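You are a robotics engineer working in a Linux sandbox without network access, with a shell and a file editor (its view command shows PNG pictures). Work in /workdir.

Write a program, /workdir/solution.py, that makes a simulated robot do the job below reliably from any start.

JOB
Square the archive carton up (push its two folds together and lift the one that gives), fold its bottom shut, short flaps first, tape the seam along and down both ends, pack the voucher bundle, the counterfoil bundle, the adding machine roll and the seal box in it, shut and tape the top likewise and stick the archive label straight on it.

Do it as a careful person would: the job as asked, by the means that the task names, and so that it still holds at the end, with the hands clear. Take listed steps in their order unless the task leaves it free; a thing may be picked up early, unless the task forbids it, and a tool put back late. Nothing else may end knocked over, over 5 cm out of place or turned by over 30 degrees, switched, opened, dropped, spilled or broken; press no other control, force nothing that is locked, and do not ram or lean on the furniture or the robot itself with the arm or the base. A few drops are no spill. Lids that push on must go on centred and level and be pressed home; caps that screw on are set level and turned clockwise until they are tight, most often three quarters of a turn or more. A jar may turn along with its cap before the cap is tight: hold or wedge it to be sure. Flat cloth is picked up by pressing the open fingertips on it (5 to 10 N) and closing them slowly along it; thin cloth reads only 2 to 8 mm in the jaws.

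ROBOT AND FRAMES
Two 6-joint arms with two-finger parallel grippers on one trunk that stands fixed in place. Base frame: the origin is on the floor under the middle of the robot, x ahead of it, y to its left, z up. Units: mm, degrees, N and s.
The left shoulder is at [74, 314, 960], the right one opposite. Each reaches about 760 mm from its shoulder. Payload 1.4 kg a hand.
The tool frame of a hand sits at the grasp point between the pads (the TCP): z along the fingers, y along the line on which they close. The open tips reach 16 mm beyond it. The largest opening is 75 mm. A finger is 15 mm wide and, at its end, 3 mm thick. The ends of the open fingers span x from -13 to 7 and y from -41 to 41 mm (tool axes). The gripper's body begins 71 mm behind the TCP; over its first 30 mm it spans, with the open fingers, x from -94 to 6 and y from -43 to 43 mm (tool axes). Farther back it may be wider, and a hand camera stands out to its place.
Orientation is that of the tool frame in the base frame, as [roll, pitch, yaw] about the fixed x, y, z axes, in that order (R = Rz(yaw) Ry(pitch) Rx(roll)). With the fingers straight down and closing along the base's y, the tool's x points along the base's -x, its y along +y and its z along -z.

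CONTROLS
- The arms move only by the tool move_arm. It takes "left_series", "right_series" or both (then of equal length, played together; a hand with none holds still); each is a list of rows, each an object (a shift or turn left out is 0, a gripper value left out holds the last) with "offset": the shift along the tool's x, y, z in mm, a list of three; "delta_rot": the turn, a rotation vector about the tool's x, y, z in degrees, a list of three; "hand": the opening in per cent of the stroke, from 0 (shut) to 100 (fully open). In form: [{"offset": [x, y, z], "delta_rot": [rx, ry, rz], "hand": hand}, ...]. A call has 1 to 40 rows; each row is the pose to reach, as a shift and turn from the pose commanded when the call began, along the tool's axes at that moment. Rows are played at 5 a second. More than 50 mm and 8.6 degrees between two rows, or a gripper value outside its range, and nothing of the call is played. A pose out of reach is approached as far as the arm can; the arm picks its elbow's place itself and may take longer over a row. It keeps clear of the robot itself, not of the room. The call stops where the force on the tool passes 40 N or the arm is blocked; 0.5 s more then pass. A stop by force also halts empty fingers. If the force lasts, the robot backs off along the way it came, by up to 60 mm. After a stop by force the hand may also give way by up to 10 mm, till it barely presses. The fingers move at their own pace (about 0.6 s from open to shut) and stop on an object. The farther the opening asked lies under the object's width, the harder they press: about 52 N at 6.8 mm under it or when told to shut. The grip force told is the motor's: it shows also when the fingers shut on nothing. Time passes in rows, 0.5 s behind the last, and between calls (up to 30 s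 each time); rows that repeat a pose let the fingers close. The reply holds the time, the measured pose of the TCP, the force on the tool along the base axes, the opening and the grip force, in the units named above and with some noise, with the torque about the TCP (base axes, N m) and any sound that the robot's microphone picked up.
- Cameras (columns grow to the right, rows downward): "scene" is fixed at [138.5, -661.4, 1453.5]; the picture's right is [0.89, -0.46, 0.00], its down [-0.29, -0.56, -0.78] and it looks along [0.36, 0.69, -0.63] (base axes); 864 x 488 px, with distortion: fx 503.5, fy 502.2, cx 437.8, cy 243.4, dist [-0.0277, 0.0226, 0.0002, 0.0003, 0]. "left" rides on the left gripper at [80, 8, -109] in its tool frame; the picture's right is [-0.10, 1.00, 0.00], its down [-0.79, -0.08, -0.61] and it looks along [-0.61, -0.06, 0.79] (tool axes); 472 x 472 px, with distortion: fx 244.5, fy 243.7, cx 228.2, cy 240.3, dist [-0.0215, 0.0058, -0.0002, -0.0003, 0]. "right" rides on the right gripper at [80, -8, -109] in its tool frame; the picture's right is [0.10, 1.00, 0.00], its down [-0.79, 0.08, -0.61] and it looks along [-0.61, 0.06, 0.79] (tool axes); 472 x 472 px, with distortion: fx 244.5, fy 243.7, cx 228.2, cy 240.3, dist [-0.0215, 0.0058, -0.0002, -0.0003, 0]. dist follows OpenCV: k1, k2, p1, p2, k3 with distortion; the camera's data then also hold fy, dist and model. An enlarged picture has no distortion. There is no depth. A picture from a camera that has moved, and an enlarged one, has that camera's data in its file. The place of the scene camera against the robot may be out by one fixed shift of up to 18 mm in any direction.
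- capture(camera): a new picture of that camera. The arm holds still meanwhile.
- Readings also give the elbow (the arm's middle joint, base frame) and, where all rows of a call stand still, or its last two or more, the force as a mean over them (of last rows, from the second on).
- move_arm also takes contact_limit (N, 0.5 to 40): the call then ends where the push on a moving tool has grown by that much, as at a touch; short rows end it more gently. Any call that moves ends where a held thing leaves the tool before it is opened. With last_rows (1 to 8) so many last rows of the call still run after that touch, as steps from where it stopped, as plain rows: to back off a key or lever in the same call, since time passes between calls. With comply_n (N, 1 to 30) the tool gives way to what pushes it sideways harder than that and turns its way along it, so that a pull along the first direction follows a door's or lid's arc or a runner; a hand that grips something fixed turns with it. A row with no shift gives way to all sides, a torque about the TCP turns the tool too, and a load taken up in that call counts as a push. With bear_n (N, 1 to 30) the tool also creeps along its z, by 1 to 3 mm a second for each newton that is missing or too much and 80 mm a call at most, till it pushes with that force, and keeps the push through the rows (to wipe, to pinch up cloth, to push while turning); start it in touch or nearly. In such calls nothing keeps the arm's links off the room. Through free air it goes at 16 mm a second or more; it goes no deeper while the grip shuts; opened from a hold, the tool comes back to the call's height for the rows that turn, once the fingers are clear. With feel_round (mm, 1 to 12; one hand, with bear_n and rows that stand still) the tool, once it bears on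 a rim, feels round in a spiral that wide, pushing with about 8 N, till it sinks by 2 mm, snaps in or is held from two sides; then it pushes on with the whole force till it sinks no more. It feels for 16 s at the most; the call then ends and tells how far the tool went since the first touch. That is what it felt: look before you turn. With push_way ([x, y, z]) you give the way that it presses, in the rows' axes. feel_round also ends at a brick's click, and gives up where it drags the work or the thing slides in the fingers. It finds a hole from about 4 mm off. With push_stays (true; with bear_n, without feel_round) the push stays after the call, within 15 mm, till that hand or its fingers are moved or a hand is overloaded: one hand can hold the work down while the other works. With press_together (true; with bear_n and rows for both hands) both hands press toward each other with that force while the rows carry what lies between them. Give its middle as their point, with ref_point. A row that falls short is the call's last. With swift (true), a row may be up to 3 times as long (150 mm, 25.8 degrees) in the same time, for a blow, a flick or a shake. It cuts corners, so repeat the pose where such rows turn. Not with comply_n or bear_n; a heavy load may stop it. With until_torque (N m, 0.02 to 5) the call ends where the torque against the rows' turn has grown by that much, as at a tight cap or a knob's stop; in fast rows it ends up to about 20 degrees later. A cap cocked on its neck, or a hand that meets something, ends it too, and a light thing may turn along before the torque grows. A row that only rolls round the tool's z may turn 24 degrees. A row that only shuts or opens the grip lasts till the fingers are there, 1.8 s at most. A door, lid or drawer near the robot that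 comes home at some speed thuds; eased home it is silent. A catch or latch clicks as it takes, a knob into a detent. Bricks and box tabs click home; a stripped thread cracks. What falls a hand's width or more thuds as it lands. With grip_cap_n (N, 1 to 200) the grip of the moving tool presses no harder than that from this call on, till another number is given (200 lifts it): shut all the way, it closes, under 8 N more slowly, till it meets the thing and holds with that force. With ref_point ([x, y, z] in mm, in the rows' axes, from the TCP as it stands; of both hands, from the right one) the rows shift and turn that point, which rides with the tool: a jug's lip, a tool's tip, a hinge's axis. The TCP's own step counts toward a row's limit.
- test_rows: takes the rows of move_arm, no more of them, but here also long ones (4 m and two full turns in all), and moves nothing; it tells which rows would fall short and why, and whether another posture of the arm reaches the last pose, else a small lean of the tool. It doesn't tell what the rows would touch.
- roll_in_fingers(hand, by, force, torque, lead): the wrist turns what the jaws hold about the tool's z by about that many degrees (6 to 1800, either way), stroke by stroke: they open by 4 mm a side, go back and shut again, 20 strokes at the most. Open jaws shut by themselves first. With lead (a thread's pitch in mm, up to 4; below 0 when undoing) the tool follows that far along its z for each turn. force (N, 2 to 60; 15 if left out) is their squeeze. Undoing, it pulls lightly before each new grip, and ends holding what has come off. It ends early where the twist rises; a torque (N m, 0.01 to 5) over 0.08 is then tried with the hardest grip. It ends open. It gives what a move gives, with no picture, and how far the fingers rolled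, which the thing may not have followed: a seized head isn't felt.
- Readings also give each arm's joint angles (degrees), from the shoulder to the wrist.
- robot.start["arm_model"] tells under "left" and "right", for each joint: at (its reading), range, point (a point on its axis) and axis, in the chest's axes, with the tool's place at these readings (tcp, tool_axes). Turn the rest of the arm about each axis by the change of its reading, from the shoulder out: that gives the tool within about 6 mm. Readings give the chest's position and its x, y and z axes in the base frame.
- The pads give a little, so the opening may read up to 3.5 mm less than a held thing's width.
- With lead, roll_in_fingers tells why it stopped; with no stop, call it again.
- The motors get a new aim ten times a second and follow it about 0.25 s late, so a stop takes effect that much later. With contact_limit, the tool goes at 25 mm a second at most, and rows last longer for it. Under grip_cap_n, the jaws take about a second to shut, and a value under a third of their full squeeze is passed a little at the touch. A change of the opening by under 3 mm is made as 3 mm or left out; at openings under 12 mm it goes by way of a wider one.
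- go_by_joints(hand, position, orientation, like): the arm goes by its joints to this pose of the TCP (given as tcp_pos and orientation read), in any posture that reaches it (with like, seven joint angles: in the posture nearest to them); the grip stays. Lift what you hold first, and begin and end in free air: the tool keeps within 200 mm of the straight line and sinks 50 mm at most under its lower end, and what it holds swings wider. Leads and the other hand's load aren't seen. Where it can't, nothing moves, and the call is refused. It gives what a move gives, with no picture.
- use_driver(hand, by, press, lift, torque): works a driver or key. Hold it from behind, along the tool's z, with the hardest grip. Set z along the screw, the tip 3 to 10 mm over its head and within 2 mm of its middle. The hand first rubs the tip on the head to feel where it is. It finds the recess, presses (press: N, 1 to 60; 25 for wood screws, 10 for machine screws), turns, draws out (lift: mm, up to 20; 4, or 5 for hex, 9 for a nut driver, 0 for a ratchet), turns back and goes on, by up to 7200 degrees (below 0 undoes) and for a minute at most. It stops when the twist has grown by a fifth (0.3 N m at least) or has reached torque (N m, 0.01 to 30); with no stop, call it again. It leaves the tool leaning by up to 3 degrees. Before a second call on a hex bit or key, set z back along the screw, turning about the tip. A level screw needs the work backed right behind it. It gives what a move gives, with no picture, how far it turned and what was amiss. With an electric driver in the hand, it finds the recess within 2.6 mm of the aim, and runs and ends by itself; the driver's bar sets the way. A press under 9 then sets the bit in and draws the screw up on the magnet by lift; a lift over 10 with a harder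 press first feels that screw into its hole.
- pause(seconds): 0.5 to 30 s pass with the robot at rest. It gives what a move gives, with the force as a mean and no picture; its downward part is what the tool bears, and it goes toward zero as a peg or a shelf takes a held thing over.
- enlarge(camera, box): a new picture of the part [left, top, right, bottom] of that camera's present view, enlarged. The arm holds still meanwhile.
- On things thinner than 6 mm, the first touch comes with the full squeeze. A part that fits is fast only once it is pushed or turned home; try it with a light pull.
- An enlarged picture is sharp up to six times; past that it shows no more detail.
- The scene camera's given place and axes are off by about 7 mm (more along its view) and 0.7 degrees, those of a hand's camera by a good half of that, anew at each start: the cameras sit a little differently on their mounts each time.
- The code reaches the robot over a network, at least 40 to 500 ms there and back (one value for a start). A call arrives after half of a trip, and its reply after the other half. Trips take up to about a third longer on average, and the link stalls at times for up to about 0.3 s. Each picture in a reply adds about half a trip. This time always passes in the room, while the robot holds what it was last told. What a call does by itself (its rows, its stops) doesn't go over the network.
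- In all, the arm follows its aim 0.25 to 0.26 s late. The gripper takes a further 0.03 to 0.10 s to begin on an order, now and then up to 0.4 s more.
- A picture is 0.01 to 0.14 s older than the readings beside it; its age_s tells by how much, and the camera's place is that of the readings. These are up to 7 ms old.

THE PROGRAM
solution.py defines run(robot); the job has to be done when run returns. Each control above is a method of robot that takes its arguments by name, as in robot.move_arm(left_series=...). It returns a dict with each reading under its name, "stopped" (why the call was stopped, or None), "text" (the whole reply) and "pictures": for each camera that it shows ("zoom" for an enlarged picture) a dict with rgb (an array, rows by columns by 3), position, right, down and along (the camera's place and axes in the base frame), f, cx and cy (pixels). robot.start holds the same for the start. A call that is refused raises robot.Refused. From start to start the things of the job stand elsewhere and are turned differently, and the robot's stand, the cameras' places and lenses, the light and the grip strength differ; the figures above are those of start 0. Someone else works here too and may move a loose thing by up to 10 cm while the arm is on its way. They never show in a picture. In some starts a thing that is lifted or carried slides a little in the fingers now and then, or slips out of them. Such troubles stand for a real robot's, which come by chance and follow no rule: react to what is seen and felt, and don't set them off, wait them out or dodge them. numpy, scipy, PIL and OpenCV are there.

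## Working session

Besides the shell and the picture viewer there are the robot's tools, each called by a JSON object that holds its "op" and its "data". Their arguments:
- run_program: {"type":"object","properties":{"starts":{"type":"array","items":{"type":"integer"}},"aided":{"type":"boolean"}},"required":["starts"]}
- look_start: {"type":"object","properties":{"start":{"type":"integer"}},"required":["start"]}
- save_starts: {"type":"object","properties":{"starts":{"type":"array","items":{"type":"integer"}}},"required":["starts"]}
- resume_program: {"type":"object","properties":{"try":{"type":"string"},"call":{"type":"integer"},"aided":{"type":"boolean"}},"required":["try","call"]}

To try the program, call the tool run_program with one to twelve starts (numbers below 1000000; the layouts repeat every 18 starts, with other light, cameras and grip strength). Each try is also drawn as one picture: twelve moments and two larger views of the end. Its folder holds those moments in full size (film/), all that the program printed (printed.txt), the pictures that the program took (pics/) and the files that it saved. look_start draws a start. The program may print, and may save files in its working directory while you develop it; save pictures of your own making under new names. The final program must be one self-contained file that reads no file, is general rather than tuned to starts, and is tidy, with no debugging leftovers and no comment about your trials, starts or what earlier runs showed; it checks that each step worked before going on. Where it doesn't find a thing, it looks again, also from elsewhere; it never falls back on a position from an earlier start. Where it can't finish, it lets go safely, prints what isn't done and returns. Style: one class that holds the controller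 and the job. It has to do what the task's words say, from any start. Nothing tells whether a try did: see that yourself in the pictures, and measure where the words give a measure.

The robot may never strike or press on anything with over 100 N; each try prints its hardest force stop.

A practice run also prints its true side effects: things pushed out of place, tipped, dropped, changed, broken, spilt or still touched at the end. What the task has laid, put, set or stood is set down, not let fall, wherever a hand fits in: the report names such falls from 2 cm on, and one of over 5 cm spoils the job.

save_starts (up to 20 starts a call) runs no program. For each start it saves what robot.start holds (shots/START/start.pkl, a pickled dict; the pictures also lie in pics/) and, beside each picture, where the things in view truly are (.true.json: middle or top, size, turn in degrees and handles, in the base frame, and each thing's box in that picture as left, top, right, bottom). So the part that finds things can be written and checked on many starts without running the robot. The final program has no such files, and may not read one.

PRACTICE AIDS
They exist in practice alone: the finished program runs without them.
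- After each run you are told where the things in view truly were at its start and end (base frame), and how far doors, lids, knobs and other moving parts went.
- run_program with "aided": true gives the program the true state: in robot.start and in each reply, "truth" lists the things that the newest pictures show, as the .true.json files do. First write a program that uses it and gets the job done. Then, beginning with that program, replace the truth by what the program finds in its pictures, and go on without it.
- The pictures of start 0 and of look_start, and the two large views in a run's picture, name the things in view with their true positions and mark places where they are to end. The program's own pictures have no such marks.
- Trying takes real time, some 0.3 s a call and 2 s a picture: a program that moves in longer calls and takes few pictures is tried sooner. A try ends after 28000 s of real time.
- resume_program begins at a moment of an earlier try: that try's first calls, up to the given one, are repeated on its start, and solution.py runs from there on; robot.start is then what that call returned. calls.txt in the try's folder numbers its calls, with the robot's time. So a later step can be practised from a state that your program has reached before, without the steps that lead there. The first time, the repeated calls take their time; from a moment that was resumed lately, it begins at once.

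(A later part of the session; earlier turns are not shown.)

```bash
cd /workdir; cat src/b_motion.py
```

```text
class CartonJob:
    """The controller of both arms, their eyes and the job. A step that goes wrong raises RuntimeError."""

    def __init__(self, robot):
        self.robot = robot
        self.arms = both(lambda hand: self.read_model(robot.start, hand))
        self.scene = SimpleNamespace(mount=np.eye(4), shot=None)
        self.obstacles, self.white = {}, {}
        self.places, self.shapes, self.latest = {}, {}, []
        self.note(robot.start)
        for hand in HANDS:
            self.adopt(hand)
        self.scene.shot = self.read_picture('scene', robot.start['pictures']['scene'])

    # ------------------------------------------------------------------ the arms' model

    @staticmethod
    def read_model(start, hand):
        model, joints, chest = start['arm_model'][hand], [0, 1, 3, 4, 5, 6], vec(*start['chest position'])
        u, _, vt = np.linalg.svd(np.array(model['tool_axes']).T)
        limits = np.array(model['range'], float)[joints].T
        limits[0, 2] = LEAST_ELBOW
        return SimpleNamespace(
            zero=np.array(model['at'])[joints], limits=limits,
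            points=np.array(model['point'])[joints] + chest, axes=unit(np.array(model['axis'])[joints]),
            tool=pose(u @ vt, model['tcp'] + chest), offsets=np.zeros(6), base=np.zeros(3), flex=1.,
            mount=np.eye(4), load=NO_LOAD)

    def links(self, hand, q):
        """How each link has moved from the model's posture."""
        arm, link, links = self.arms[hand], np.eye(4), []
        for axis, point, angle in zip(arm.axes, arm.points, q - arm.zero):
            link = link @ pose(rot(*axis * angle), point, point)
            links.append(link)
        return links

    def read_pose(self, hand, q):
        """The tool's pose as the robot reads it at these joint angles."""
        return self.links(hand, q)[-1] @ self.arms[hand].tool

    def sag(self, hand, q):
        """The angles by which the links bend under their own weight."""
        arm, links = self.arms[hand], self.links(hand, q)
        centres = np.vstack([(arm.points[1:4] + arm.points[2:5]) / 2, arm.points[5],
                             arm.points[5] + 50 * arm.tool[:3, 2]])
        torque, moment, mass = np.zeros(6), np.zeros(3), 0
        for i, link_mass in ((5, .7), (4, .4), (3, .45), (2, 1.), (1, 1.5)):
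            moment, mass = moment + link_mass * apply(links[i], centres[i - 1]), mass + link_mass
            lever = (moment - mass * apply(links[i], arm.points[i])) / 1000
            torque[i] = cross(lever, (0, 0, -9.81)) @ (links[i][:3, :3] @ arm.axes[i])
        return FLEX * torque + PLAY * np.tanh(torque / .1)

    def bend(self, hand, q):
        return self.arms[hand].offsets + self.arms[hand].flex * self.sag(hand, q)

    def true_pose(self, hand, q):
        return shifted(self.read_pose(hand, q + self.bend(hand, q)), *self.arms[hand].base)

    def jacobian(self, hand, q, point=(0, 0, 0)):
        """The tool's pose, and how a point of it shifts (m) and turns for a radian of each joint."""
        arm, links = self.arms[hand], self.links(hand, q)
        tool = links[-1] @ arm.tool
        place, columns = apply(tool, point), []
        for link, axis, on_axis in zip(links, arm.axes, arm.points):
            axis = link[:3, :3] @ axis
            columns.append([*cross(axis, place - apply(link, on_axis)) / 1000, *axis])
        return tool, np.array(columns).T

    def inverse_kinematics(self, hand, target, q, rounds=30):
        """The joint angles near q for a true pose, and by how much they miss it; the turn yields before the place."""
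        arm = self.arms[hand]
        low, high = arm.limits + vec([3], [-3])
        q = np.clip(q, low, high)
        for i in range(rounds):
            if i < 2 or i % 3 == 0:
                bend = self.bend(hand, q)
            tool, slope = self.jacobian(hand, q + bend)
            slope *= vec(1000, 1000, 1000, 35, 35, 35)[:, None]
            shift, turn = target[:3, 3] - arm.base - tool[:3, 3], rotvec(target[:3, :3] @ tool[:3, :3].T)
            error, step = np.r_[shift, 35 * np.radians(turn)], np.zeros(6)
            for _ in range(2):
                slope[:, (q <= low) & (step < 0) | (q >= high) & (step > 0)] = 0
                damping = 20 + 30 * np.linalg.norm(error)
                step = np.degrees(np.linalg.solve(slope.T @ slope + damping * np.eye(6), slope.T @ error))
            if abs(step).max() < .01:
                break
            q = np.clip(q + step * min(1, 25 / abs(step).max()), low, high)
        return q, vec(np.linalg.norm(shift), np.linalg.norm(turn))

    def posture(self, hand, target):
        """The best joint angles for a pose, and by how much they miss it."""
        arm = self.arms[hand]
        reach = target[:3, 3] - arm.points[0]
        heading = vec(-SIDE[hand] * np.degrees(np.arctan2(reach[1], reach[0])), 0, 0, 0, 0, 0)
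        found = []
        for seed in (arm.goal_q, *(heading + p for p in POSTURES)):
            found.append(self.inverse_kinematics(hand, target, seed))
            if found[-1][1].sum() < 1:
                break
        return min(found, key=lambda item: item[1].sum())

    def strain(self, hand, way, room=6, opening=None, others=None):
        """How badly the hand would follow these poses: 0 if it reaches all of them with room to spare."""
        q, worst = self.posture(hand, way[0])[0], 0
        for target in way:
            q, miss = self.inverse_kinematics(hand, target, q)
            worst = max(worst, miss.sum() + max(0, room - self.clearance(self.balls(hand, q, opening), others)))
        return worst

    @staticmethod
    def best(options, cost, enough=1.):
        """The first option whose cost is small enough, else the one that costs least."""
        tried = []
        for option in options:
            tried.append((cost(option), len(tried), option))
            if tried[-1][0] <= enough:
                break
        return min(tried)[2]

    def balls(self, hand, q, opening=None):
        """Balls that fill the arm and what it holds; those of the two fingers come first."""
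        arm = self.arms[hand]
        links = self.links(hand, q + arm.offsets)
        opening = arm.opening if opening is None else opening
        spread = np.outer(opening / 2 + .6 * FINGER[:, 3], (0, 1, 0, 0))
        tool = np.vstack([FINGER + spread, FINGER - spread, PALM, arm.load.balls])
        tool[:, :3] = apply(links[-1] @ arm.tool, tool[:, :3])
        _, shoulder, elbow, wrist, knuckle, _ = map(apply, links, arm.points)
        housing = elbow + 50 * cross(unit(wrist - elbow), links[2][:3, :3] @ arm.axes[2])
        balls = np.vstack([tool, [*knuckle, 40], [*knuckle - 40 * links[4][:3, :3] @ arm.axes[4], 38],
                           np.c_[np.linspace(housing, wrist, 6), [74, 72, 60, 50, 44, 42]],
                           np.c_[np.linspace(shoulder, elbow, 5), [48, 48, 46, 52, 70]]])
        return balls + (*arm.base, 0)

    def add_obstacle(self, name, p, points):
        """Keep clear of the box, square to the pose p, that holds these points of its frame."""
        low, high = np.min(points, axis=0), np.max(points, axis=0)
        self.obstacles[name] = (p @ frame(*(low + high) / 2), (high - low) / 2)

    def clearance(self, balls, others=None):
        """The least room between these balls and the obstacles or other balls."""
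        room = 999
        for centre, half in self.obstacles.values():
            outside = abs((balls[:, :3] - centre[:3, 3]) @ centre[:3, :3]) - half
            distance = np.linalg.norm(np.maximum(outside, 0), axis=1) + np.minimum(outside.max(1), 0)
            room = min(room, (distance - balls[:, 3]).min())
        if others is not None:
            room = min(room, (cdist(balls[:, :3], others[:, :3]) - balls[:, 3:] - others[:, 3]).min())
        return room

    # ------------------------------------------------------------------ motion

    def call(self, control, **arguments):
        reply = getattr(self.robot, control)(**arguments)
        self.note(reply)
        if reply['stopped']:
            for hand in HANDS:
                self.adopt(hand)
                if f'({hand} hand): the held thing left' in reply['stopped']:
                    self.release(hand)
            raise RuntimeError(reply['stopped'])
        return reply

    def note(self, reply):
        for hand, arm in self.arms.items():
            if hand + '_tcp_pos' in reply:
                arm.q = np.array(reply[hand + '_joint angles'])[[0, 1, 3, 4, 5, 6]]
                arm.opening, arm.force = reply[hand + '_opening'], vec(*reply[hand + '_wrist_force'])

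    def where(self, hand):
        return self.true_pose(hand, self.arms[hand].q)

    def goal(self, hand):
        return self.true_pose(hand, self.arms[hand].goal_q)

    def held_up(self, hand):
        return self.where(hand)[2, 3] - self.goal(hand)[2, 3]

    def adopt(self, hand):
        """Take the measured pose as the commanded one, as the robot does at a stop."""
        arm = self.arms[hand]
        arm.goal_q, arm.command, arm.exact = arm.q.copy(), self.read_pose(hand, arm.q), False
        arm.push, arm.trim, arm.next_trim = np.zeros(3), np.zeros(6), np.zeros(6)

    def release(self, hand):
        """Note that what the hand held now lies beneath it."""
        arm, (x, y, _) = self.arms[hand], self.where(hand)[:3, 3]
        if arm.load.name in GOODS:
            board, half = self.obstacles['goods board']
            height = BOARD if (abs(apply(inverse(board), (x, y, 0))) < half)[:2].all() else DESK
            self.places[arm.load.name] = pose(self.places[arm.load.name][:3, :3], (x, y, height))
        arm.load = NO_LOAD

    def anchor(self, hand):
        """In free air, give an absolute command, so that the commanded pose is known exactly."""
        arm = self.arms[hand]
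        command = self.command(hand, arm.goal_q, np.zeros(3), np.zeros(6))
        angles = Rotation.from_matrix(command[:3, :3]).as_euler('xyz', degrees=True)
        try:
            self.call('go_by_joints', hand=hand, position=command[:3, 3].tolist(), orientation=angles.tolist(),
                      like=np.insert(arm.goal_q, 2, 0).tolist())
        except self.robot.Refused:
            return
        arm.command, arm.exact = command, True
        arm.push, arm.trim, arm.next_trim = np.zeros(3), np.zeros(6), np.zeros(6)

    def command(self, hand, q, push, trim):
        """The pose to command so that the soft arm, at q, carries its load and pushes with this force."""
        load = self.arms[hand].load
        torque = push @ self.jacobian(hand, q, load.contact)[1][:3]
        if load.weight:
            torque += load.weight * self.jacobian(hand, q, load.middle)[1][2]
        return self.read_pose(hand, q + GIVE * torque + trim)

    def firm(self, hand, normal=None):
        """With the next move, make up for the arm's lag, except along the normal of what it touches."""
        arm = self.arms[hand]
        lag = arm.goal_q - arm.q
        if normal is not None:
            slope = normal @ self.jacobian(hand, arm.q, arm.load.contact)[1][:3]
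            lag = lag - GIVE * slope * (slope @ lag) / (slope @ (GIVE * slope))
        most = GIVE * (8, 8, 8, 2, 2, 2)
        arm.next_trim = np.clip(arm.trim + .8 * lag, -most, most)

    def plan(self, ways, speed, spin, least):
        """The joint angles of each row along straight lines through the hands' waypoints."""
        count = max(map(len, ways.values()))
        ways = {hand: [self.goal(hand)] + way + way[-1:] * (count - len(way)) for hand, way in ways.items()}
        rows = {hand: [self.arms[hand].goal_q] for hand in ways}
        for i in range(count):
            length = max((apart(*way[i:i + 2]) * 5 / (speed, spin)).max() for way in ways.values())
            steps = max(least, int(np.ceil(length - 1e-3)))
            for (hand, way), j in itertools.product(ways.items(), range(steps)):
                target = blend(way[i], way[i + 1], (j + 1) / steps)
                q, miss = self.inverse_kinematics(hand, target, rows[hand][-1])
                if (miss > (10, 35)).any():
                    raise RuntimeError(f'the {hand} hand cannot reach {target[:3, 3].round()}')
                rows[hand].append(q)
        return rows

    def move(self, left=None, right=None, speed=200, spin=40, least=1, **options):
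        """Move the hands along straight lines through true poses, one or a list of them for each."""
        ways = {hand: way if isinstance(way, list) else [way]
                for hand, way in zip(HANDS, (left, right)) if way is not None}
        self.play(self.plan(ways, speed, spin, least), **options)

    def play(self, rows, push=None, opening=None, hold=0, **options):
        """Play rows of joint angles. A hand's push (N) grows evenly on the way and stays after it."""
        states = {}
        for hand, angles in rows.items():
            arm = self.arms[hand]
            force = (push or {}).get(hand, arm.push)
            if not np.any(force) and np.any(arm.push):
                arm.next_trim = np.zeros(6)
            states[hand] = np.c_[angles, np.linspace(np.r_[arm.push, arm.trim], np.r_[force, arm.next_trim],
                                                     len(angles))]
        steps = [both(lambda hand: (None, self.arms[hand].command))]
        for i in range(1, len(angles)):
            for parts in itertools.count(1):
                new = [{hand: (state, self.command(hand, *np.split(state, (6, 9))))
                        for hand, state in ((h, s[i - 1] + (s[i] - s[i - 1]) * t) for h, s in states.items())}
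                       for t in np.linspace(0, 1, parts + 1)[1:]]
                if parts > 8 or all((apart(a[hand][1], b[hand][1]) < (49, 8.4)).all()
                                    for a, b in zip(steps[-1:] + new, new) for hand in rows):
                    break
            steps += new
        steps = steps[1:] + steps[-1:] * hold
        for chunk in np.array_split(steps, -(-len(steps) // 40)):
            series = {hand + '_series': [self.row(hand, step[hand][1], opening) for step in chunk] for hand in rows}
            self.call('move_arm', **series, **options)
            for hand in rows:
                arm = self.arms[hand]
                (arm.goal_q, arm.push, arm.trim), arm.command = np.split(chunk[-1][hand][0], (6, 9)), chunk[-1][hand][1]

    def row(self, hand, command, opening):
        change = inverse(self.arms[hand].command) @ command
        row = {'offset': change[:3, 3].tolist(), 'delta_rot': rotvec(change[:3, :3]).tolist()}
        if opening and hand in opening:
            row['hand'] = float(np.clip(opening[hand] / .75, 0, 100))
        return row

    def grip(self, hand, opening, cap=200):
        """Open the fingers to so many mm, or shut them with a force of cap at most."""
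        arm = self.arms[hand]
        self.call('move_arm', grip_cap_n=cap, **{hand + '_series': [self.row(hand, arm.command, {hand: opening})]})
        return arm.opening

    def route(self, hand, start, end, opening, others):
        """Postures that lead from start to end, clear of the obstacles and of other balls."""
        arm, ends = self.arms[hand], (start, end)
        rooms = [self.clearance(self.balls(hand, q, opening), others) for q in ends]

        def clear(way):
            return all(self.clearance(self.balls(hand, q, opening), others)
                       >= min(18, *(room - 1 + abs(q - e).max() / 2 for room, e in zip(rooms, ends)))
                       for a, b in zip(way, way[1:]) for q in np.linspace(a, b, int(abs(b - a).max() / 3) + 2)[1:])

        def detours():
            yield []
            for d in (40, 80, 130, 190):
                up, back = ([self.inverse_kinematics(hand, away(self.true_pose(hand, q)), q)[0] for q in ends]
                            for away in (lambda p: shifted(p, -.2 * d, 0, d), lambda p: backed(p, .6 * d)))
                yield from (up[:1], up[1:], up, [back[0], up[1]], [up[0], back[1]], back)
            random = np.random.default_rng(0)
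            for _ in range(300):
                spread = random.uniform(.3, 1.5) * vec(15, 25, 25, 25, 20, 15)
                yield [np.clip(random.normal(q, spread), arm.limits[0] + 3, arm.limits[1] - 3) for q in ends]

        for via in detours():
            if clear([start, *via, end]):
                return np.array([start, *via, end])
        raise RuntimeError(f'the {hand} hand finds no free way')

    def travel(self, left=None, right=None, opening=None):
        """Go through free air to a pose or a posture for each hand; an idle hand makes room."""
        ends = {hand: end if np.ndim(end) == 1 else self.posture(hand, end)[0]
                for hand, end in zip(HANDS, (left, right)) if end is not None}
        for hand, arm in self.arms.items():
            if hand not in ends and not (arm.push.any() or arm.load.name) and abs(arm.goal_q - PARKED).max() > 10:
                ends[hand] = PARKED
        widths = both(lambda hand: max(self.arms[hand].opening, (opening or {}).get(hand, 0)))
        now = both(lambda hand: self.arms[hand].goal_q)

        def leg(hands, postures):
            still = self.balls(OTHER[hands[0]], postures[OTHER[hands[0]]]) if len(hands) == 1 else None
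            ways = {hand: self.route(hand, postures[hand], ends[hand], widths[hand], still) for hand in hands}
            turns = {hand: np.r_[0, np.cumsum(abs(np.diff(ways[hand], axis=0)).max(1) + 1e-6)] for hand in hands}
            count = int(max(turn[-1] for turn in turns.values()) / 7) + 3
            return {hand: np.array([np.interp(np.linspace(0, turn[-1], count), turn, joint)
                                    for joint in ways[hand].T]).T for hand, turn in turns.items()}

        legs = [leg(list(ends), now)]
        if len(ends) == 2:
            rooms = [self.room_between(*pair) for pair in zip(*map(legs[0].get, HANDS))]
            if min(rooms) < min(15, rooms[0] - 2, rooms[-1] - 2):
                first = max(HANDS, key=lambda hand: self.room_between(**{**now, hand: ends[hand]}))
                legs = [leg([first], now), leg([OTHER[first]], {**now, first: ends[first]})]
        for hand in ends:
            self.arms[hand].next_trim = np.zeros(6)
        for rows in legs:
            self.play(rows, opening=opening, push=FREE)
        for hand in ends:
            if not self.arms[hand].exact and self.clearance(self.balls(hand, ends[hand])) > 12:
                self.anchor(hand)

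    def room_between(self, left, right):
        a, b = self.balls('left', left), self.balls('right', right)
        return (cdist(a[:, :3], b[:, :3]) - a[:, 3:] - b[:, 3]).min()

    # ------------------------------------------------------------------ pictures

    def read_picture(self, camera, picture):
        u, _, vt = np.linalg.svd(np.c_[picture['right'], picture['down'], picture['along']])
        lens = np.array([[picture['f'], 0, picture['cx']], [0, picture.get('fy', picture['f']), picture['cy']],
                         [0, 0, 1]])
        shot = SimpleNamespace(camera=camera, rgb=np.ascontiguousarray(picture['rgb']), lens=lens,
                               dist=vec(*picture.get('dist', [0] * 5)), told=pose(u @ vt, picture['position']),
                               q=both(lambda hand: self.arms[hand].q), free=None,
                               opening=both(lambda hand: self.arms[hand].opening))
        if camera != 'scene':
            shot.told = inverse(self.read_pose(camera, shot.q[camera])) @ shot.told
        self.place_picture(shot)
        return shot

    def camera_pose(self, shot):
        if shot.camera == 'scene':
            return shot.told @ self.scene.mount
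        return self.true_pose(shot.camera, shot.q[shot.camera]) @ shot.told @ self.arms[shot.camera].mount

    def place_picture(self, shot):
        """Work out the camera's true pose, and which pixels the arms leave free."""
        shot.pose, free = self.camera_pose(shot), np.ones(shot.rgb.shape[:2], np.uint8)
        if shot.camera != 'scene':
            tool = self.true_pose(shot.camera, shot.q[shot.camera])
            finger = np.array([(9, -3, 18), (-5, -3, 18), (9, 6, 18), (-5, 6, 18), (9, -3, -60), (9, 30, -60),
                               (-96, -3, -55), (-96, 24, -55)]) + (0, shot.opening[shot.camera] / 2, 0)
            body = list(itertools.product((-96, 9), (-53, 53), (-58, -135)))
            for part in (finger, finger * (1, -1, 1), body):
                outline = cv2.convexHull(project(shot, apply(tool, part)).round().astype(np.int32))
                cv2.fillConvexPoly(free, outline, 0)
        for hand in HANDS:
            balls = self.balls(hand, shot.q[hand], shot.opening[hand])
            if hand == shot.camera:
                balls = balls[2 * len(FINGER) + len(PALM) + len(self.arms[hand].load.balls):]
            for ball in balls:
                sight = ball[:3] - shot.pose[:3, 3]
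                if sight @ shot.pose[:3, 2] > .5 * np.linalg.norm(sight) > .6 * ball[3]:
                    axes = facing(sight, shot.pose[:3, 0] + .01)[:, :2].T * (1.15 * ball[3] + 4)
                    rim = ball[:3] + np.c_[cos(np.arange(0, 360, 30)), sin(np.arange(0, 360, 30))] @ axes
                    cv2.fillConvexPoly(free, np.clip(project(shot, rim), -9000, 9000).round().astype(np.int32), 0)
        shot.free = cv2.erode(free, np.ones((5, 5)), borderValue=0)

    def capture(self, hand):
        return self.read_picture(hand, self.call('capture', camera=hand)['pictures'][hand])

    def enlarge(self, centre, radius):
        """Pictures of a place by the scene camera: one, or none if it does not see the place."""
        shot = self.scene.shot
        self.place_picture(shot)
        size, pixel = shot.rgb.shape[1::-1], project(shot, centre)
        half = shot.lens[0, 0] * radius / np.linalg.norm(shot.pose[:3, 3] - centre)
        low, high = np.clip([pixel - half, pixel + half], 0, size).astype(int)
        if min(high - low) < max(20, half / 2):
            return []
        reply = self.call('enlarge', camera='scene', box=[*low.tolist(), *high.tolist()])
        return [self.read_picture('scene', reply['pictures']['zoom'])]

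    def survey(self):
        """Pictures of the desk from many postures, taken well above anything that stands on it."""
        self.add_obstacle('deck', frame(), ((-150, -500, 600), (150, 500, 890)))
        self.add_obstacle('desk', frame(), ((250, -1000, 600), (1200, 1000, DESK + 100)))
        self.add_obstacle('leaflet', LEAFLET, ((-360, -170, 45), (360, 170, 65)))
        shots = []
        for i, q in enumerate(SURVEY):
            self.travel(vec(*q), vec(*q), SHUT)
            shots += [self.capture(hand) for hand in HANDS]
            if i in (3, 5):
                shots += self.enlarge(vec(740, -70, 880), 300) + self.enlarge(vec(470, -90, 770), 520)
        return shots
```

```bash
cd /workdir; cat src/d_sight.py src/e_erect.py
```

```text
    # ------------------------------------------------------------------ finding things

    def likeness(self, shots, shape, p, moves, step):
        """How well the pictures show the shape at the pose p after each of these moves (x, y, z, yaw): 0 to 1."""
        turns, which = np.unique(moves[:, 3], return_inverse=True)
        turns = np.array([p[:3, :3] @ rot(z=yaw) for yaw in turns])
        centres = apply(p, moves[:, :3])
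        size = np.ptp(corners(shape), axis=0).max()
        sums, counts = np.zeros((2, len(moves))), np.zeros((2, len(moves)))
        for shot in shots:
            blur = np.clip(.5 * step * shot.lens[0, 0] / np.linalg.norm(shot.pose[:3, 3] - p[:3, 3]), .6, 12)
            image = cv2.GaussianBlur(shot.rgb.astype(np.float32), (0, 0), blur) / self.white[shot.camera]
            image = np.dstack([image, shot.free.astype(np.float32)])

            def pixels(points):
                places = np.einsum('tij,nj->tni', turns, points)[which] + centres[:, None]
                return project(shot, places).astype(np.float32)

            edges, spots = samples(shape, apply(inverse(p), shot.pose[:3, 3]), size / (8 if step > 2 else 20))
            if not len(edges) or not len(spots):
                continue
            at = pixels(edges[:, :3])
            across = (pixels(edges[:, :3] + edges[:, 3:]) - at)[..., ::-1] * np.float32([1, -1])
            across *= (.6 + blur) / (np.linalg.norm(across, axis=2, keepdims=True) + 1e-6)
            a, b, inside = (cv2.remap(image, where, None, cv2.INTER_LINEAR)
                            for where in (at + across, at - across, pixels(spots[:, :3])))
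            contrast = np.linalg.norm((a - b)[..., :3], axis=2)
            tint = np.log(inside[..., :3] + .03) - np.log(spots[:, 3:] + .03)
            shade = tint.mean(2, keepdims=True)
            fit = np.exp(-(((tint - shade) / .17) ** 2).sum(2) - (shade[..., 0] / .9) ** 2)
            for i, (value, free) in enumerate(((contrast / (contrast + .15), a[..., 3] * b[..., 3]),
                                               (fit, inside[..., 3]))):
                sums[i] += (value * free).mean(1)
                counts[i] += free.mean(1)
        return (.65, .35) @ (sums / (counts + .15)) * np.clip(counts[0] / .45, 0, 1)

    def locate(self, shots, shape, guess, reach=25, turn=10, lift=0):
        """The pose near the guess at which the pictures show the shape best, and how well they do."""
        radius = np.linalg.norm(corners(shape)[:, :2], axis=1).max()

        def search(p, step, *spans):
            grids = (np.linspace(-span, span, 2 * int(np.ceil(span / unit_step - .01)) + 1)
                     for span, unit_step in zip(spans, (step, step, step, np.degrees(1.5 * step / radius))))
            moves, found = np.array(list(itertools.product(*grids))), []
            scores = np.concatenate([self.likeness(shots, shape, p, part, step)
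                                     for part in np.array_split(moves, len(moves) // 3000 + 1)])
            while scores.max() > -1 and len(found) < 4:
                best = moves[scores.argmax()]
                found.append((p @ frame(*best), scores.max()))
                scores[np.linalg.norm(moves[:, :2] - best[:2], axis=1) < 2.5 * step] = -1
            return found

        step = np.clip(reach / 8, 3, min(radius / 5, 13))
        found = search(guess, step, reach, reach, lift, turn)
        while step > .7:
            spans = step, step, step * (lift > 0), np.degrees(1.5 * step / radius) * (turn > 0)
            step /= 2 if step < 5 else 2.5
            found = sorted((search(p, step, *spans)[0] for p, _ in found), key=lambda item: -item[1])
            found = found[:3 if step > 2.5 else 1]
        return found[0]

    def level(self, shots, height):
        """Shift the frame in which the arms and cameras were calibrated up by height."""
        for arm in self.arms.values():
            arm.base = arm.base + (0, 0, height)
        told = self.scene.shot.told
        self.scene.mount = inverse(told) @ shifted(told @ self.scene.mount, z=height)
        for shot in shots:
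            self.place_picture(shot)

    def search(self, shots, options, turn):
        """Which of these (shape, pose) the pictures show, there or a hand's width off: (score, index, pose)."""
        found = []
        for index, (shape, guess) in enumerate(options):
            for reach, most, doubt in ((24, 12, 0), (120, 180, .03)):
                p, score = self.locate(shots, shape, guess, reach, min(turn, most))
                found.append((score - doubt, index, p))
        return max(found, key=lambda item: item[0])

    def hide_behind_carton(self, shots, place):
        """Do not use the scene camera's pixels where the carton stands in front of a place."""
        centre, half = self.obstacles['carton']
        box = apply(centre, half * list(itertools.product((-1, 1), repeat=3)))
        for shot in shots:
            if shot.camera == 'scene' and np.diff(cdist([shot.pose[:3, 3]], [centre[:3, 3], place])) > 50:
                cv2.fillConvexPoly(shot.free, cv2.convexHull(project(shot, box).round().astype(np.int32)), 0)

    def viewpoints(self, hands, centre, distance, attempt):
        """Postures with room round them from which the hands' cameras see a place; others at each attempt."""
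        postures, others = {}, None
        for hand in hands:
            options = (pose(leaning(-SIDE[hand] * (heading + (0, -22, 18)[attempt % 3]), lean), centre,
                            (15, 0, distance * part - 109))
                       for part in (1, .85, 1.15) for lean in (48, 38, 58, 28) for heading in (62, 45, 25, 80, 0))
            view = self.best(options, lambda p: self.strain(hand, [p], 25, 0, others), 3)
            postures[hand] = self.posture(hand, view)[0]
            others = self.balls(hand, postures[hand], 0)
        return postures

    def find(self, name, options, hands=HANDS, turn=25, shots=None):
        """Look for a thing, from several sides if need be; note where it is, and tell which (shape, pose) it has."""
        guess, seen = options[0][1], []
        points = np.vstack([apply(p, corners(shape)) for shape, p in options])
        centre, radius = (points.min(0) + points.max(0)) / 2, np.linalg.norm(np.ptp(points, axis=0)) / 2
        self.add_obstacle(name, guess, apply(inverse(guess), points))
        for attempt in range(4):
            if attempt or not shots:
                distance = np.clip(2.1 * radius + 40 * attempt, 280, 400)
                postures = self.viewpoints(hands, centre, distance, attempt)
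                if not self.attempt(self.travel, *map(postures.get, HANDS), SHUT):
                    continue
                shots = [self.capture(hand) for hand in hands] + self.enlarge(centre, radius + 120)
            if 'carton' in self.obstacles:
                self.hide_behind_carton(shots, centre)
            score, index, p = self.search(shots, options, turn)
            expected = any((apart(p, other) < (8, 5)).all() for other in [options[index][1], *seen])
            seen.append(p)
            if score + .06 * expected > {'carton': .32, 'label': .55}.get(name, .37):
                self.places[name], self.shapes[name], self.latest = p, options[index][0], shots
                self.add_obstacle(name, p, corners(self.shapes[name]))
                return index
        raise RuntimeError(f'the {name} is not to be seen')

    def look_round(self):
        """Calibrate, find all things of the job and choose the place of work between them."""
        shots = self.survey()
        leaflet = self.calibrate(shots)
        shots = [shots[i] for i in (0, 1, 2, 3, 4, 5, 6, 7, 10, 11, -2, -1)]
        label = self.locate(shots, LABEL_SHAPE, frame(405, -375, 834), 190, 10)[0]
        label = self.locate(shots, LABEL_SHAPE, label, 12, 4, 18)[0]
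        self.level(shots, 840 - label[2, 3])
        leaflet = self.locate(shots, LEAFLET_SHAPE, shifted(leaflet, z=840 - label[2, 3]), 200, 3)[0]
        self.add_obstacle('leaflet', leaflet, ((-210, -160, -20), (210, 151, 0)))
        self.add_obstacle('desk', frame(), ((250, -1000, 600), (1200, 1000, DESK)))
        self.find('label', [(LABEL_SHAPE, shifted(label, z=840 - label[2, 3]))], ['right'], 10, shots)
        feeder = self.places['feeder'] = shifted(self.places['label'], z=DESK - 840)
        self.add_obstacle('feeder', feeder, ((-33, -60, 0), (86, 60, 87)))
        self.add_obstacle('tape board', feeder, ((-58, -235, 0), (222, 95, 12)))
        self.add_obstacle('tape sign', feeder, ((212, -235, 0), (222, 95, 28)))
        self.find('gun', [(GUN_SHAPE, feeder @ frame(97, -213, 41, -90))], ['right'], 15, shots)
        for name, good in GOODS.items():
            turn = 0 if good[0][0] == good[0][1] else 90
            guess = self.locate(shots, good_shape(*good), frame(510, 270, BOARD), 200, turn)[0]
            self.find(name, [(good_shape(*good), guess)], ['left'], turn, shots)
        voucher, counterfoil = (self.places[name][:3, 3] for name in list(GOODS)[:2])
        board = pose(facing((0, 0, 1), voucher - counterfoil), (voucher + counterfoil) / 2)
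        self.add_obstacle('goods board', board, ((-142, -80, -12), (142, 80, 0)))
        self.find('carton', [(FLAT_SHAPE, frame(455, 40, DESK))], HANDS, 35, shots)

        right = feeder[1, 3] + 95
        left = apply(board, [(x, y, 0) for x in (-140, 140) for y in (-80, 80)])[:, 1].min()
        near, far = feeder[0, 3] - 88, apply(leaflet, (0, -151, 0))[0]
        y = right + 288 + np.clip((left - right - 460) / 3, 0, 20)
        self.places['flat'] = frame(min(480 - .3 * max(y, 0), far - 130), y, DESK)
        self.places['work'] = frame(np.clip(440, near + 112, far - 150), np.clip(-30, right + 144, left - 146))

    # ------------------------------------------------------------------ squaring and turning the carton

    def find_carton(self, guess=None, shape=None):
        self.find('carton', [(shape or self.shapes['carton'], self.places['carton'] if guess is None else guess)])

    def attempt(self, action, *arguments):
        """Do an action, and tell whether it went through; if not, let go."""
        try:
            action(*arguments)
            return True
        except (RuntimeError, self.robot.Refused) as trouble:
            print(f'Trouble: {trouble}')
            self.let_go()
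            return False

    def persist(self, action, *arguments):
        """Try an action till it goes through, four times at most."""
        if not any(self.attempt(action, *arguments) for _ in range(3)):
            action(*arguments)

    def let_go(self):
        """Stop pushing, open the fingers unless they carry something, and draw back and up from what they touch."""
        busy = [hand for hand, arm in self.arms.items()
                if arm.push.any() or arm.load.name or self.clearance(self.balls(hand, arm.q)) < 15]
        for hand in busy:
            arm = self.arms[hand]
            with suppress(RuntimeError, self.robot.Refused):
                self.move(**{hand: self.where(hand)}, push=FREE, least=3)
                if arm.opening > 1 and not arm.load.name:
                    self.grip(hand, arm.opening + 12)
                away = shifted(backed(self.where(hand), 25), z=25)
                self.move(**{hand: [away, shifted(away, -10, 0, 40)]}, speed=80)

    def change(self, action, shape, height, place='carton'):
        """Repeat an action till the carton is seen to have this shape, with its middle at this height."""
        for _ in range(3):
            self.attempt(action)
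            p = shifted(self.places[place], z=height - self.places[place][2, 3])
            if self.find('carton', [(shape, p), (self.shapes['carton'], self.places['carton'])]) == 0:
                return
        raise RuntimeError('the carton does not take its shape')

    def approach(self, ways, opening=SHUT, speed=60):
        """Travel to the first pose of each hand's way to the carton, then follow the rest of it."""
        self.travel(opening=opening, **{hand: way[0] for hand, way in ways.items()})
        self.move(**{hand: way[1:] for hand, way in ways.items()}, speed=speed)

    def press(self, push, **options):
        """Stay, and let the hands' pushes grow or fade."""
        self.move(**{hand: self.goal(hand) for hand in push}, push=push, **{'least': 3, **options})

    def slide_flat(self):
        """Slide the flat carton under two fingertips to where both of its folds can be reached."""
        start, end = self.places['carton'], self.places['flat']
        fingers = {'left': pose(leaning(-30, 20), (0, 60, 11), TIP), 'right': pose(leaning(30, 20), (0, -200, 14), TIP)}
        self.approach(both(lambda hand: [shifted(start @ fingers[hand], z=up) for up in (45, 0)]))
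        self.press(both(lambda hand: (0, 0, -5)))
        shifts = both(lambda hand: ((end - start) @ fingers[hand])[:3, 3])
        self.move(**both(lambda hand: [blend(start, end, t) @ fingers[hand] for t in (.25, .5, .75, 1)]), speed=50,
                  push=both(lambda hand: 2 * shifts[hand] / (np.linalg.norm(shifts[hand]) + 5) + (0, 0, -5)))
        for _ in range(2):
            for hand in HANDS:
                self.firm(hand, vec(0, 0, 1))
            self.press(both(lambda hand: self.arms[hand].push))
        self.press(FREE)
        self.move(**both(lambda hand: shifted(end @ fingers[hand], z=50)), speed=100)
        self.find_carton(end)

    def push_folds(self):
        """Squeeze the two folds, lift the right one, and bend the walls past square so that they spring back to it."""
        for _ in range(3):
            if (abs(self.places['carton'] - self.places['flat'])[:2, [0, 3]] > ((1, 18), (.07, 7))).any():
                self.slide_flat()
        flat = self.places['carton']
        axes = flat[:3, :3]

        def left(y, z):
            return flat @ pose(rot(x=-29) @ facing((.1, 0, -1), (-1, 0, 0)), (0, y, z), (3, 3, 15))

        def right(y, z, roll=0., lean=2., outward=.15, height=12.):
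            return flat @ pose(rot(x=-lean) @ facing((outward, 0, -1), (-cos(roll), -sin(roll), 0)), (0, y, z),
                               (-(2 + height) * sin(roll), (3 + .29 * height) * cos(roll), 14 - height))

        def arc(angle):
            return right(-106 - 153 * cos(angle), 6 + 153 * sin(angle), np.interp(angle, (35, 70), (0, 85)),
                         np.interp(angle, (60, 85, 110, 150), (2, 14, 14, 0)), .15 + angle / 400,
                         np.interp(angle, (14, 45, 90), (11, 16, 20)))

        self.approach({'left': [left(126, z) for z in (70, 20, -2)], 'right': [right(-274, z) for z in (80, 30, 11)]})
        self.press({'left': (0, 0, -3), 'right': (0, 0, -1)})
        self.move(left(108, -2), right(-256, 11), speed=25, hold=2)
        self.move(left(111, -2), right(-259, 11), least=3, push={'left': axes @ (0, -5, -3), 'right': axes @ (0, 5, 0)})
        self.move(right=right(-256, 50), speed=25)
        for force in (14, 20, 26):
            self.press({'left': axes @ (0, -force, -5), 'right': axes @ (0, force, -2)}, least=4)
        for first, last, across, down in ((14, 25, 14, 4), (25, 40, 9, 4), (40, 70, 6, 8), (70, 88, 3.5, 14)):
            self.move(self.goal('left'), [arc(angle) for angle in np.linspace(first, last, 4)[1:]], speed=70,
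                      push={'left': axes @ (0, -.6 * across, -1), 'right': axes @ (0, across, -down)})
        for _ in range(2):
            self.firm('right', vec(0, 0, 1))
            self.move(right=arc(90), least=2)
        self.move([left(130, 12), left(150, 70), left(290, 200)], push=FREE)
        for first, last, across, down in ((90, 100, 1, 13), (100, 115, 0, 7), (115, 132, 0, 6)):
            self.move(right=[arc(angle) for angle in np.linspace(first, last, 4)[1:]], speed=70,
                      push={'right': axes @ (0, across, -down)})
        self.call('pause', seconds=6)
        self.move(right=[arc(115), arc(100), shifted(arc(90), 0, -30, 30)], speed=80, push=FREE)

    def square_up(self):
        self.find_carton()
        self.change(self.push_folds, lying(tube_shape()), LYING)

    def upend(self, height):
        """Lift the lying carton by its upper flap and stand it on its far end, at the place of work."""
        carton, work, length = self.places['carton'], self.places['work'], height - DESK + 105

        def way(hand, side, slant):
            def pinch(place, tilt, yaw=0.):
                along, aside = vec(cos(tilt), 0, -sin(tilt)), vec(0, SIDE[hand], 0)
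                return pose(rot(z=yaw) @ facing(cos(slant) * along - sin(slant) * aside, aside), place)

            def arc(tilt, up):
                return apply(work, (151 * sin(tilt) - length * cos(tilt) - 76, side,
                                    DESK + length * sin(tilt) + 151 * cos(tilt) + up))

            start, yaw = apply(carton, (-105, side, 80)), yaw_of(carton)
            lifted = [pinch([*(start + (arc(70, 0) - start) * part)[:2], arc(tilt, 22)[2]], tilt, yaw * (1 - part))
                      for tilt, part in ((12, 0), (30, .25), (50, .6), (70, 1))]
            lowered = [pinch(arc(tilt, up), min(tilt, 85)) for tilt, up in ((78, 0), (84, -2), (90, -2))]
            before = backed(pinch(start, 12, yaw), 45)
            return [shifted(before, z=70), before, pinch(start, 12, yaw)] + lifted + lowered

        del self.obstacles['carton']
        options = [(hand, SIDE[hand] * side, slant) for side in (40, 70, 0) for hand in HANDS for slant in (30, 15, 45)]
        hand, side, slant = self.best(options, lambda option: self.strain(option[0], way(*option), 10, 34))
        poses = way(hand, side, slant)
        self.add_obstacle('carton', carton, ((-121, -115, -77), (height - DESK, 115, 79)))
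        self.approach({hand: poses[:3]}, {hand: 34})
        if self.grip(hand, 0) < .8:
            raise RuntimeError('the fingers missed the flap')
        self.move(**{hand: poses[3:7]}, speed=80, spin=30)
        self.move(**{hand: poses[7:]}, speed=35, spin=20)
        self.grip(hand, 22)
        self.move(**{hand: [backed(poses[-1], 40), shifted(backed(poses[-1], 50), z=45)]}, speed=80)

    def stand_tube(self):
        self.change(lambda: self.upend(ON_FLAPS), tube_shape(), ON_FLAPS, 'work')

    def tumble(self):
        """Clamp the carton by its end walls and lay it down with its open end toward the robot."""
        carton = self.places['carton']

        def clamp(hand, x, z, turn, out=0.):
            pitch = 55 - turn * (hand == 'left')
            slant = min(24, np.degrees(np.arcsin(.22 / cos(pitch)))) if hand == 'left' else 23
            inward, along = vec(0, -SIDE[hand], 0), vec(sin(pitch), 0, -cos(pitch))
            return carton @ pose(facing(cos(slant) * inward + sin(slant) * along, along),
                                 (x, SIDE[hand] * (112 + out), z + DESK - ON_FLAPS), (-2, 0, 14))

        self.approach(both(lambda hand: [clamp(hand, -58, 130, 0, out) for out in (25, 1)]), {'left': 46, 'right': 0})
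        self.press(both(lambda hand: carton[:3, :3] @ (0, -10 * SIDE[hand], .5)), least=4)
        way = ((0, -58, 18), (20, -48, 18), (45, -11, 18), (70, 14, 18), (84, 14, 12), (84, 14, 0), (86, 14, -3))
        self.move(**both(lambda hand: [clamp(hand, x, 130 * cos(turn) + 134 * sin(turn) + up, turn)
                                       for turn, x, up in way]), speed=70, spin=25, least=2)
        self.move(**both(lambda hand: clamp(hand, 14, 134, 86)), push=FREE, least=3)
        self.move(**both(lambda hand: clamp(hand, 14, 142, 80, 20)))

    def turn_over(self):
        self.change(self.tumble, lying(tube_shape(bottom=TAPED)), LYING)
        self.change(lambda: self.upend(UPRIGHT), tube_shape(bottom=TAPED), UPRIGHT, 'work')

    def twist(self, turn):
        """Turn the standing carton about its middle between two fingers: left by its sides, right by its ends."""
        carton = self.places['carton']
        fingers = ({'left': (leaning(-75, 36, -15), (77, 80), (1, 0, 0)),
                    'right': (leaning(15, 30), (-77, -85), (-1, 0, 0))} if turn > 0 else
                   {'left': (leaning(-60, 28, -25), (12, 113), (0, 1, 0)),
                    'right': (leaning(15, 28, 15), (-12, -113), (0, -1, 0))})
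        drift = np.clip((self.places['work'] - carton)[:2, 3], -15, 15)

        def swung(part):
            return shifted(carton, *part * drift) @ frame(yaw=part * (turn + 2 * np.sign(turn)))

        def finger(hand, part, out, up=0):
            rotation, place, normal = fingers[hand]
            tool = pose(rotation, (*place, LID - 28), TIP)
            edges = apply(tool, FINGER_EDGES)
            inside = ((edges - (*place, 0)) @ normal)[edges[:, 2] < LID].min()
            return swung(part) @ shifted(tool, *vec(*normal) * (out - inside) + (0, 0, up))

        def squeeze(part):
            return both(lambda hand: swung(part)[:3, :3] @ fingers[hand][2] * (-4 if turn < 0 else 0))

        self.approach(both(lambda hand: [finger(hand, 0, *at) for at in ((22, 60), (18, 0), (1, 0))]), speed=100)
        self.press(squeeze(0))
        self.move(**both(lambda hand: [finger(hand, part / 6, 0) for part in range(7)]), speed=60, push=squeeze(1))
        self.places['carton'] = shifted(carton, *drift) @ frame(yaw=turn)
        self.press(FREE)
        self.move(**both(lambda hand: [finger(hand, 1, 20), finger(hand, 1, 30, 70)]))

    def swivel(self, yaw, within=6):
        for _ in range(4):
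            turn = yaw - yaw_of(self.places['carton'])
            if abs(turn) < within:
                return
            self.attempt(self.twist, turn)
            self.find('carton', [(self.shapes['carton'], self.places['carton'])], turn=max(25, abs(turn)))
        raise RuntimeError('the carton does not turn')
```

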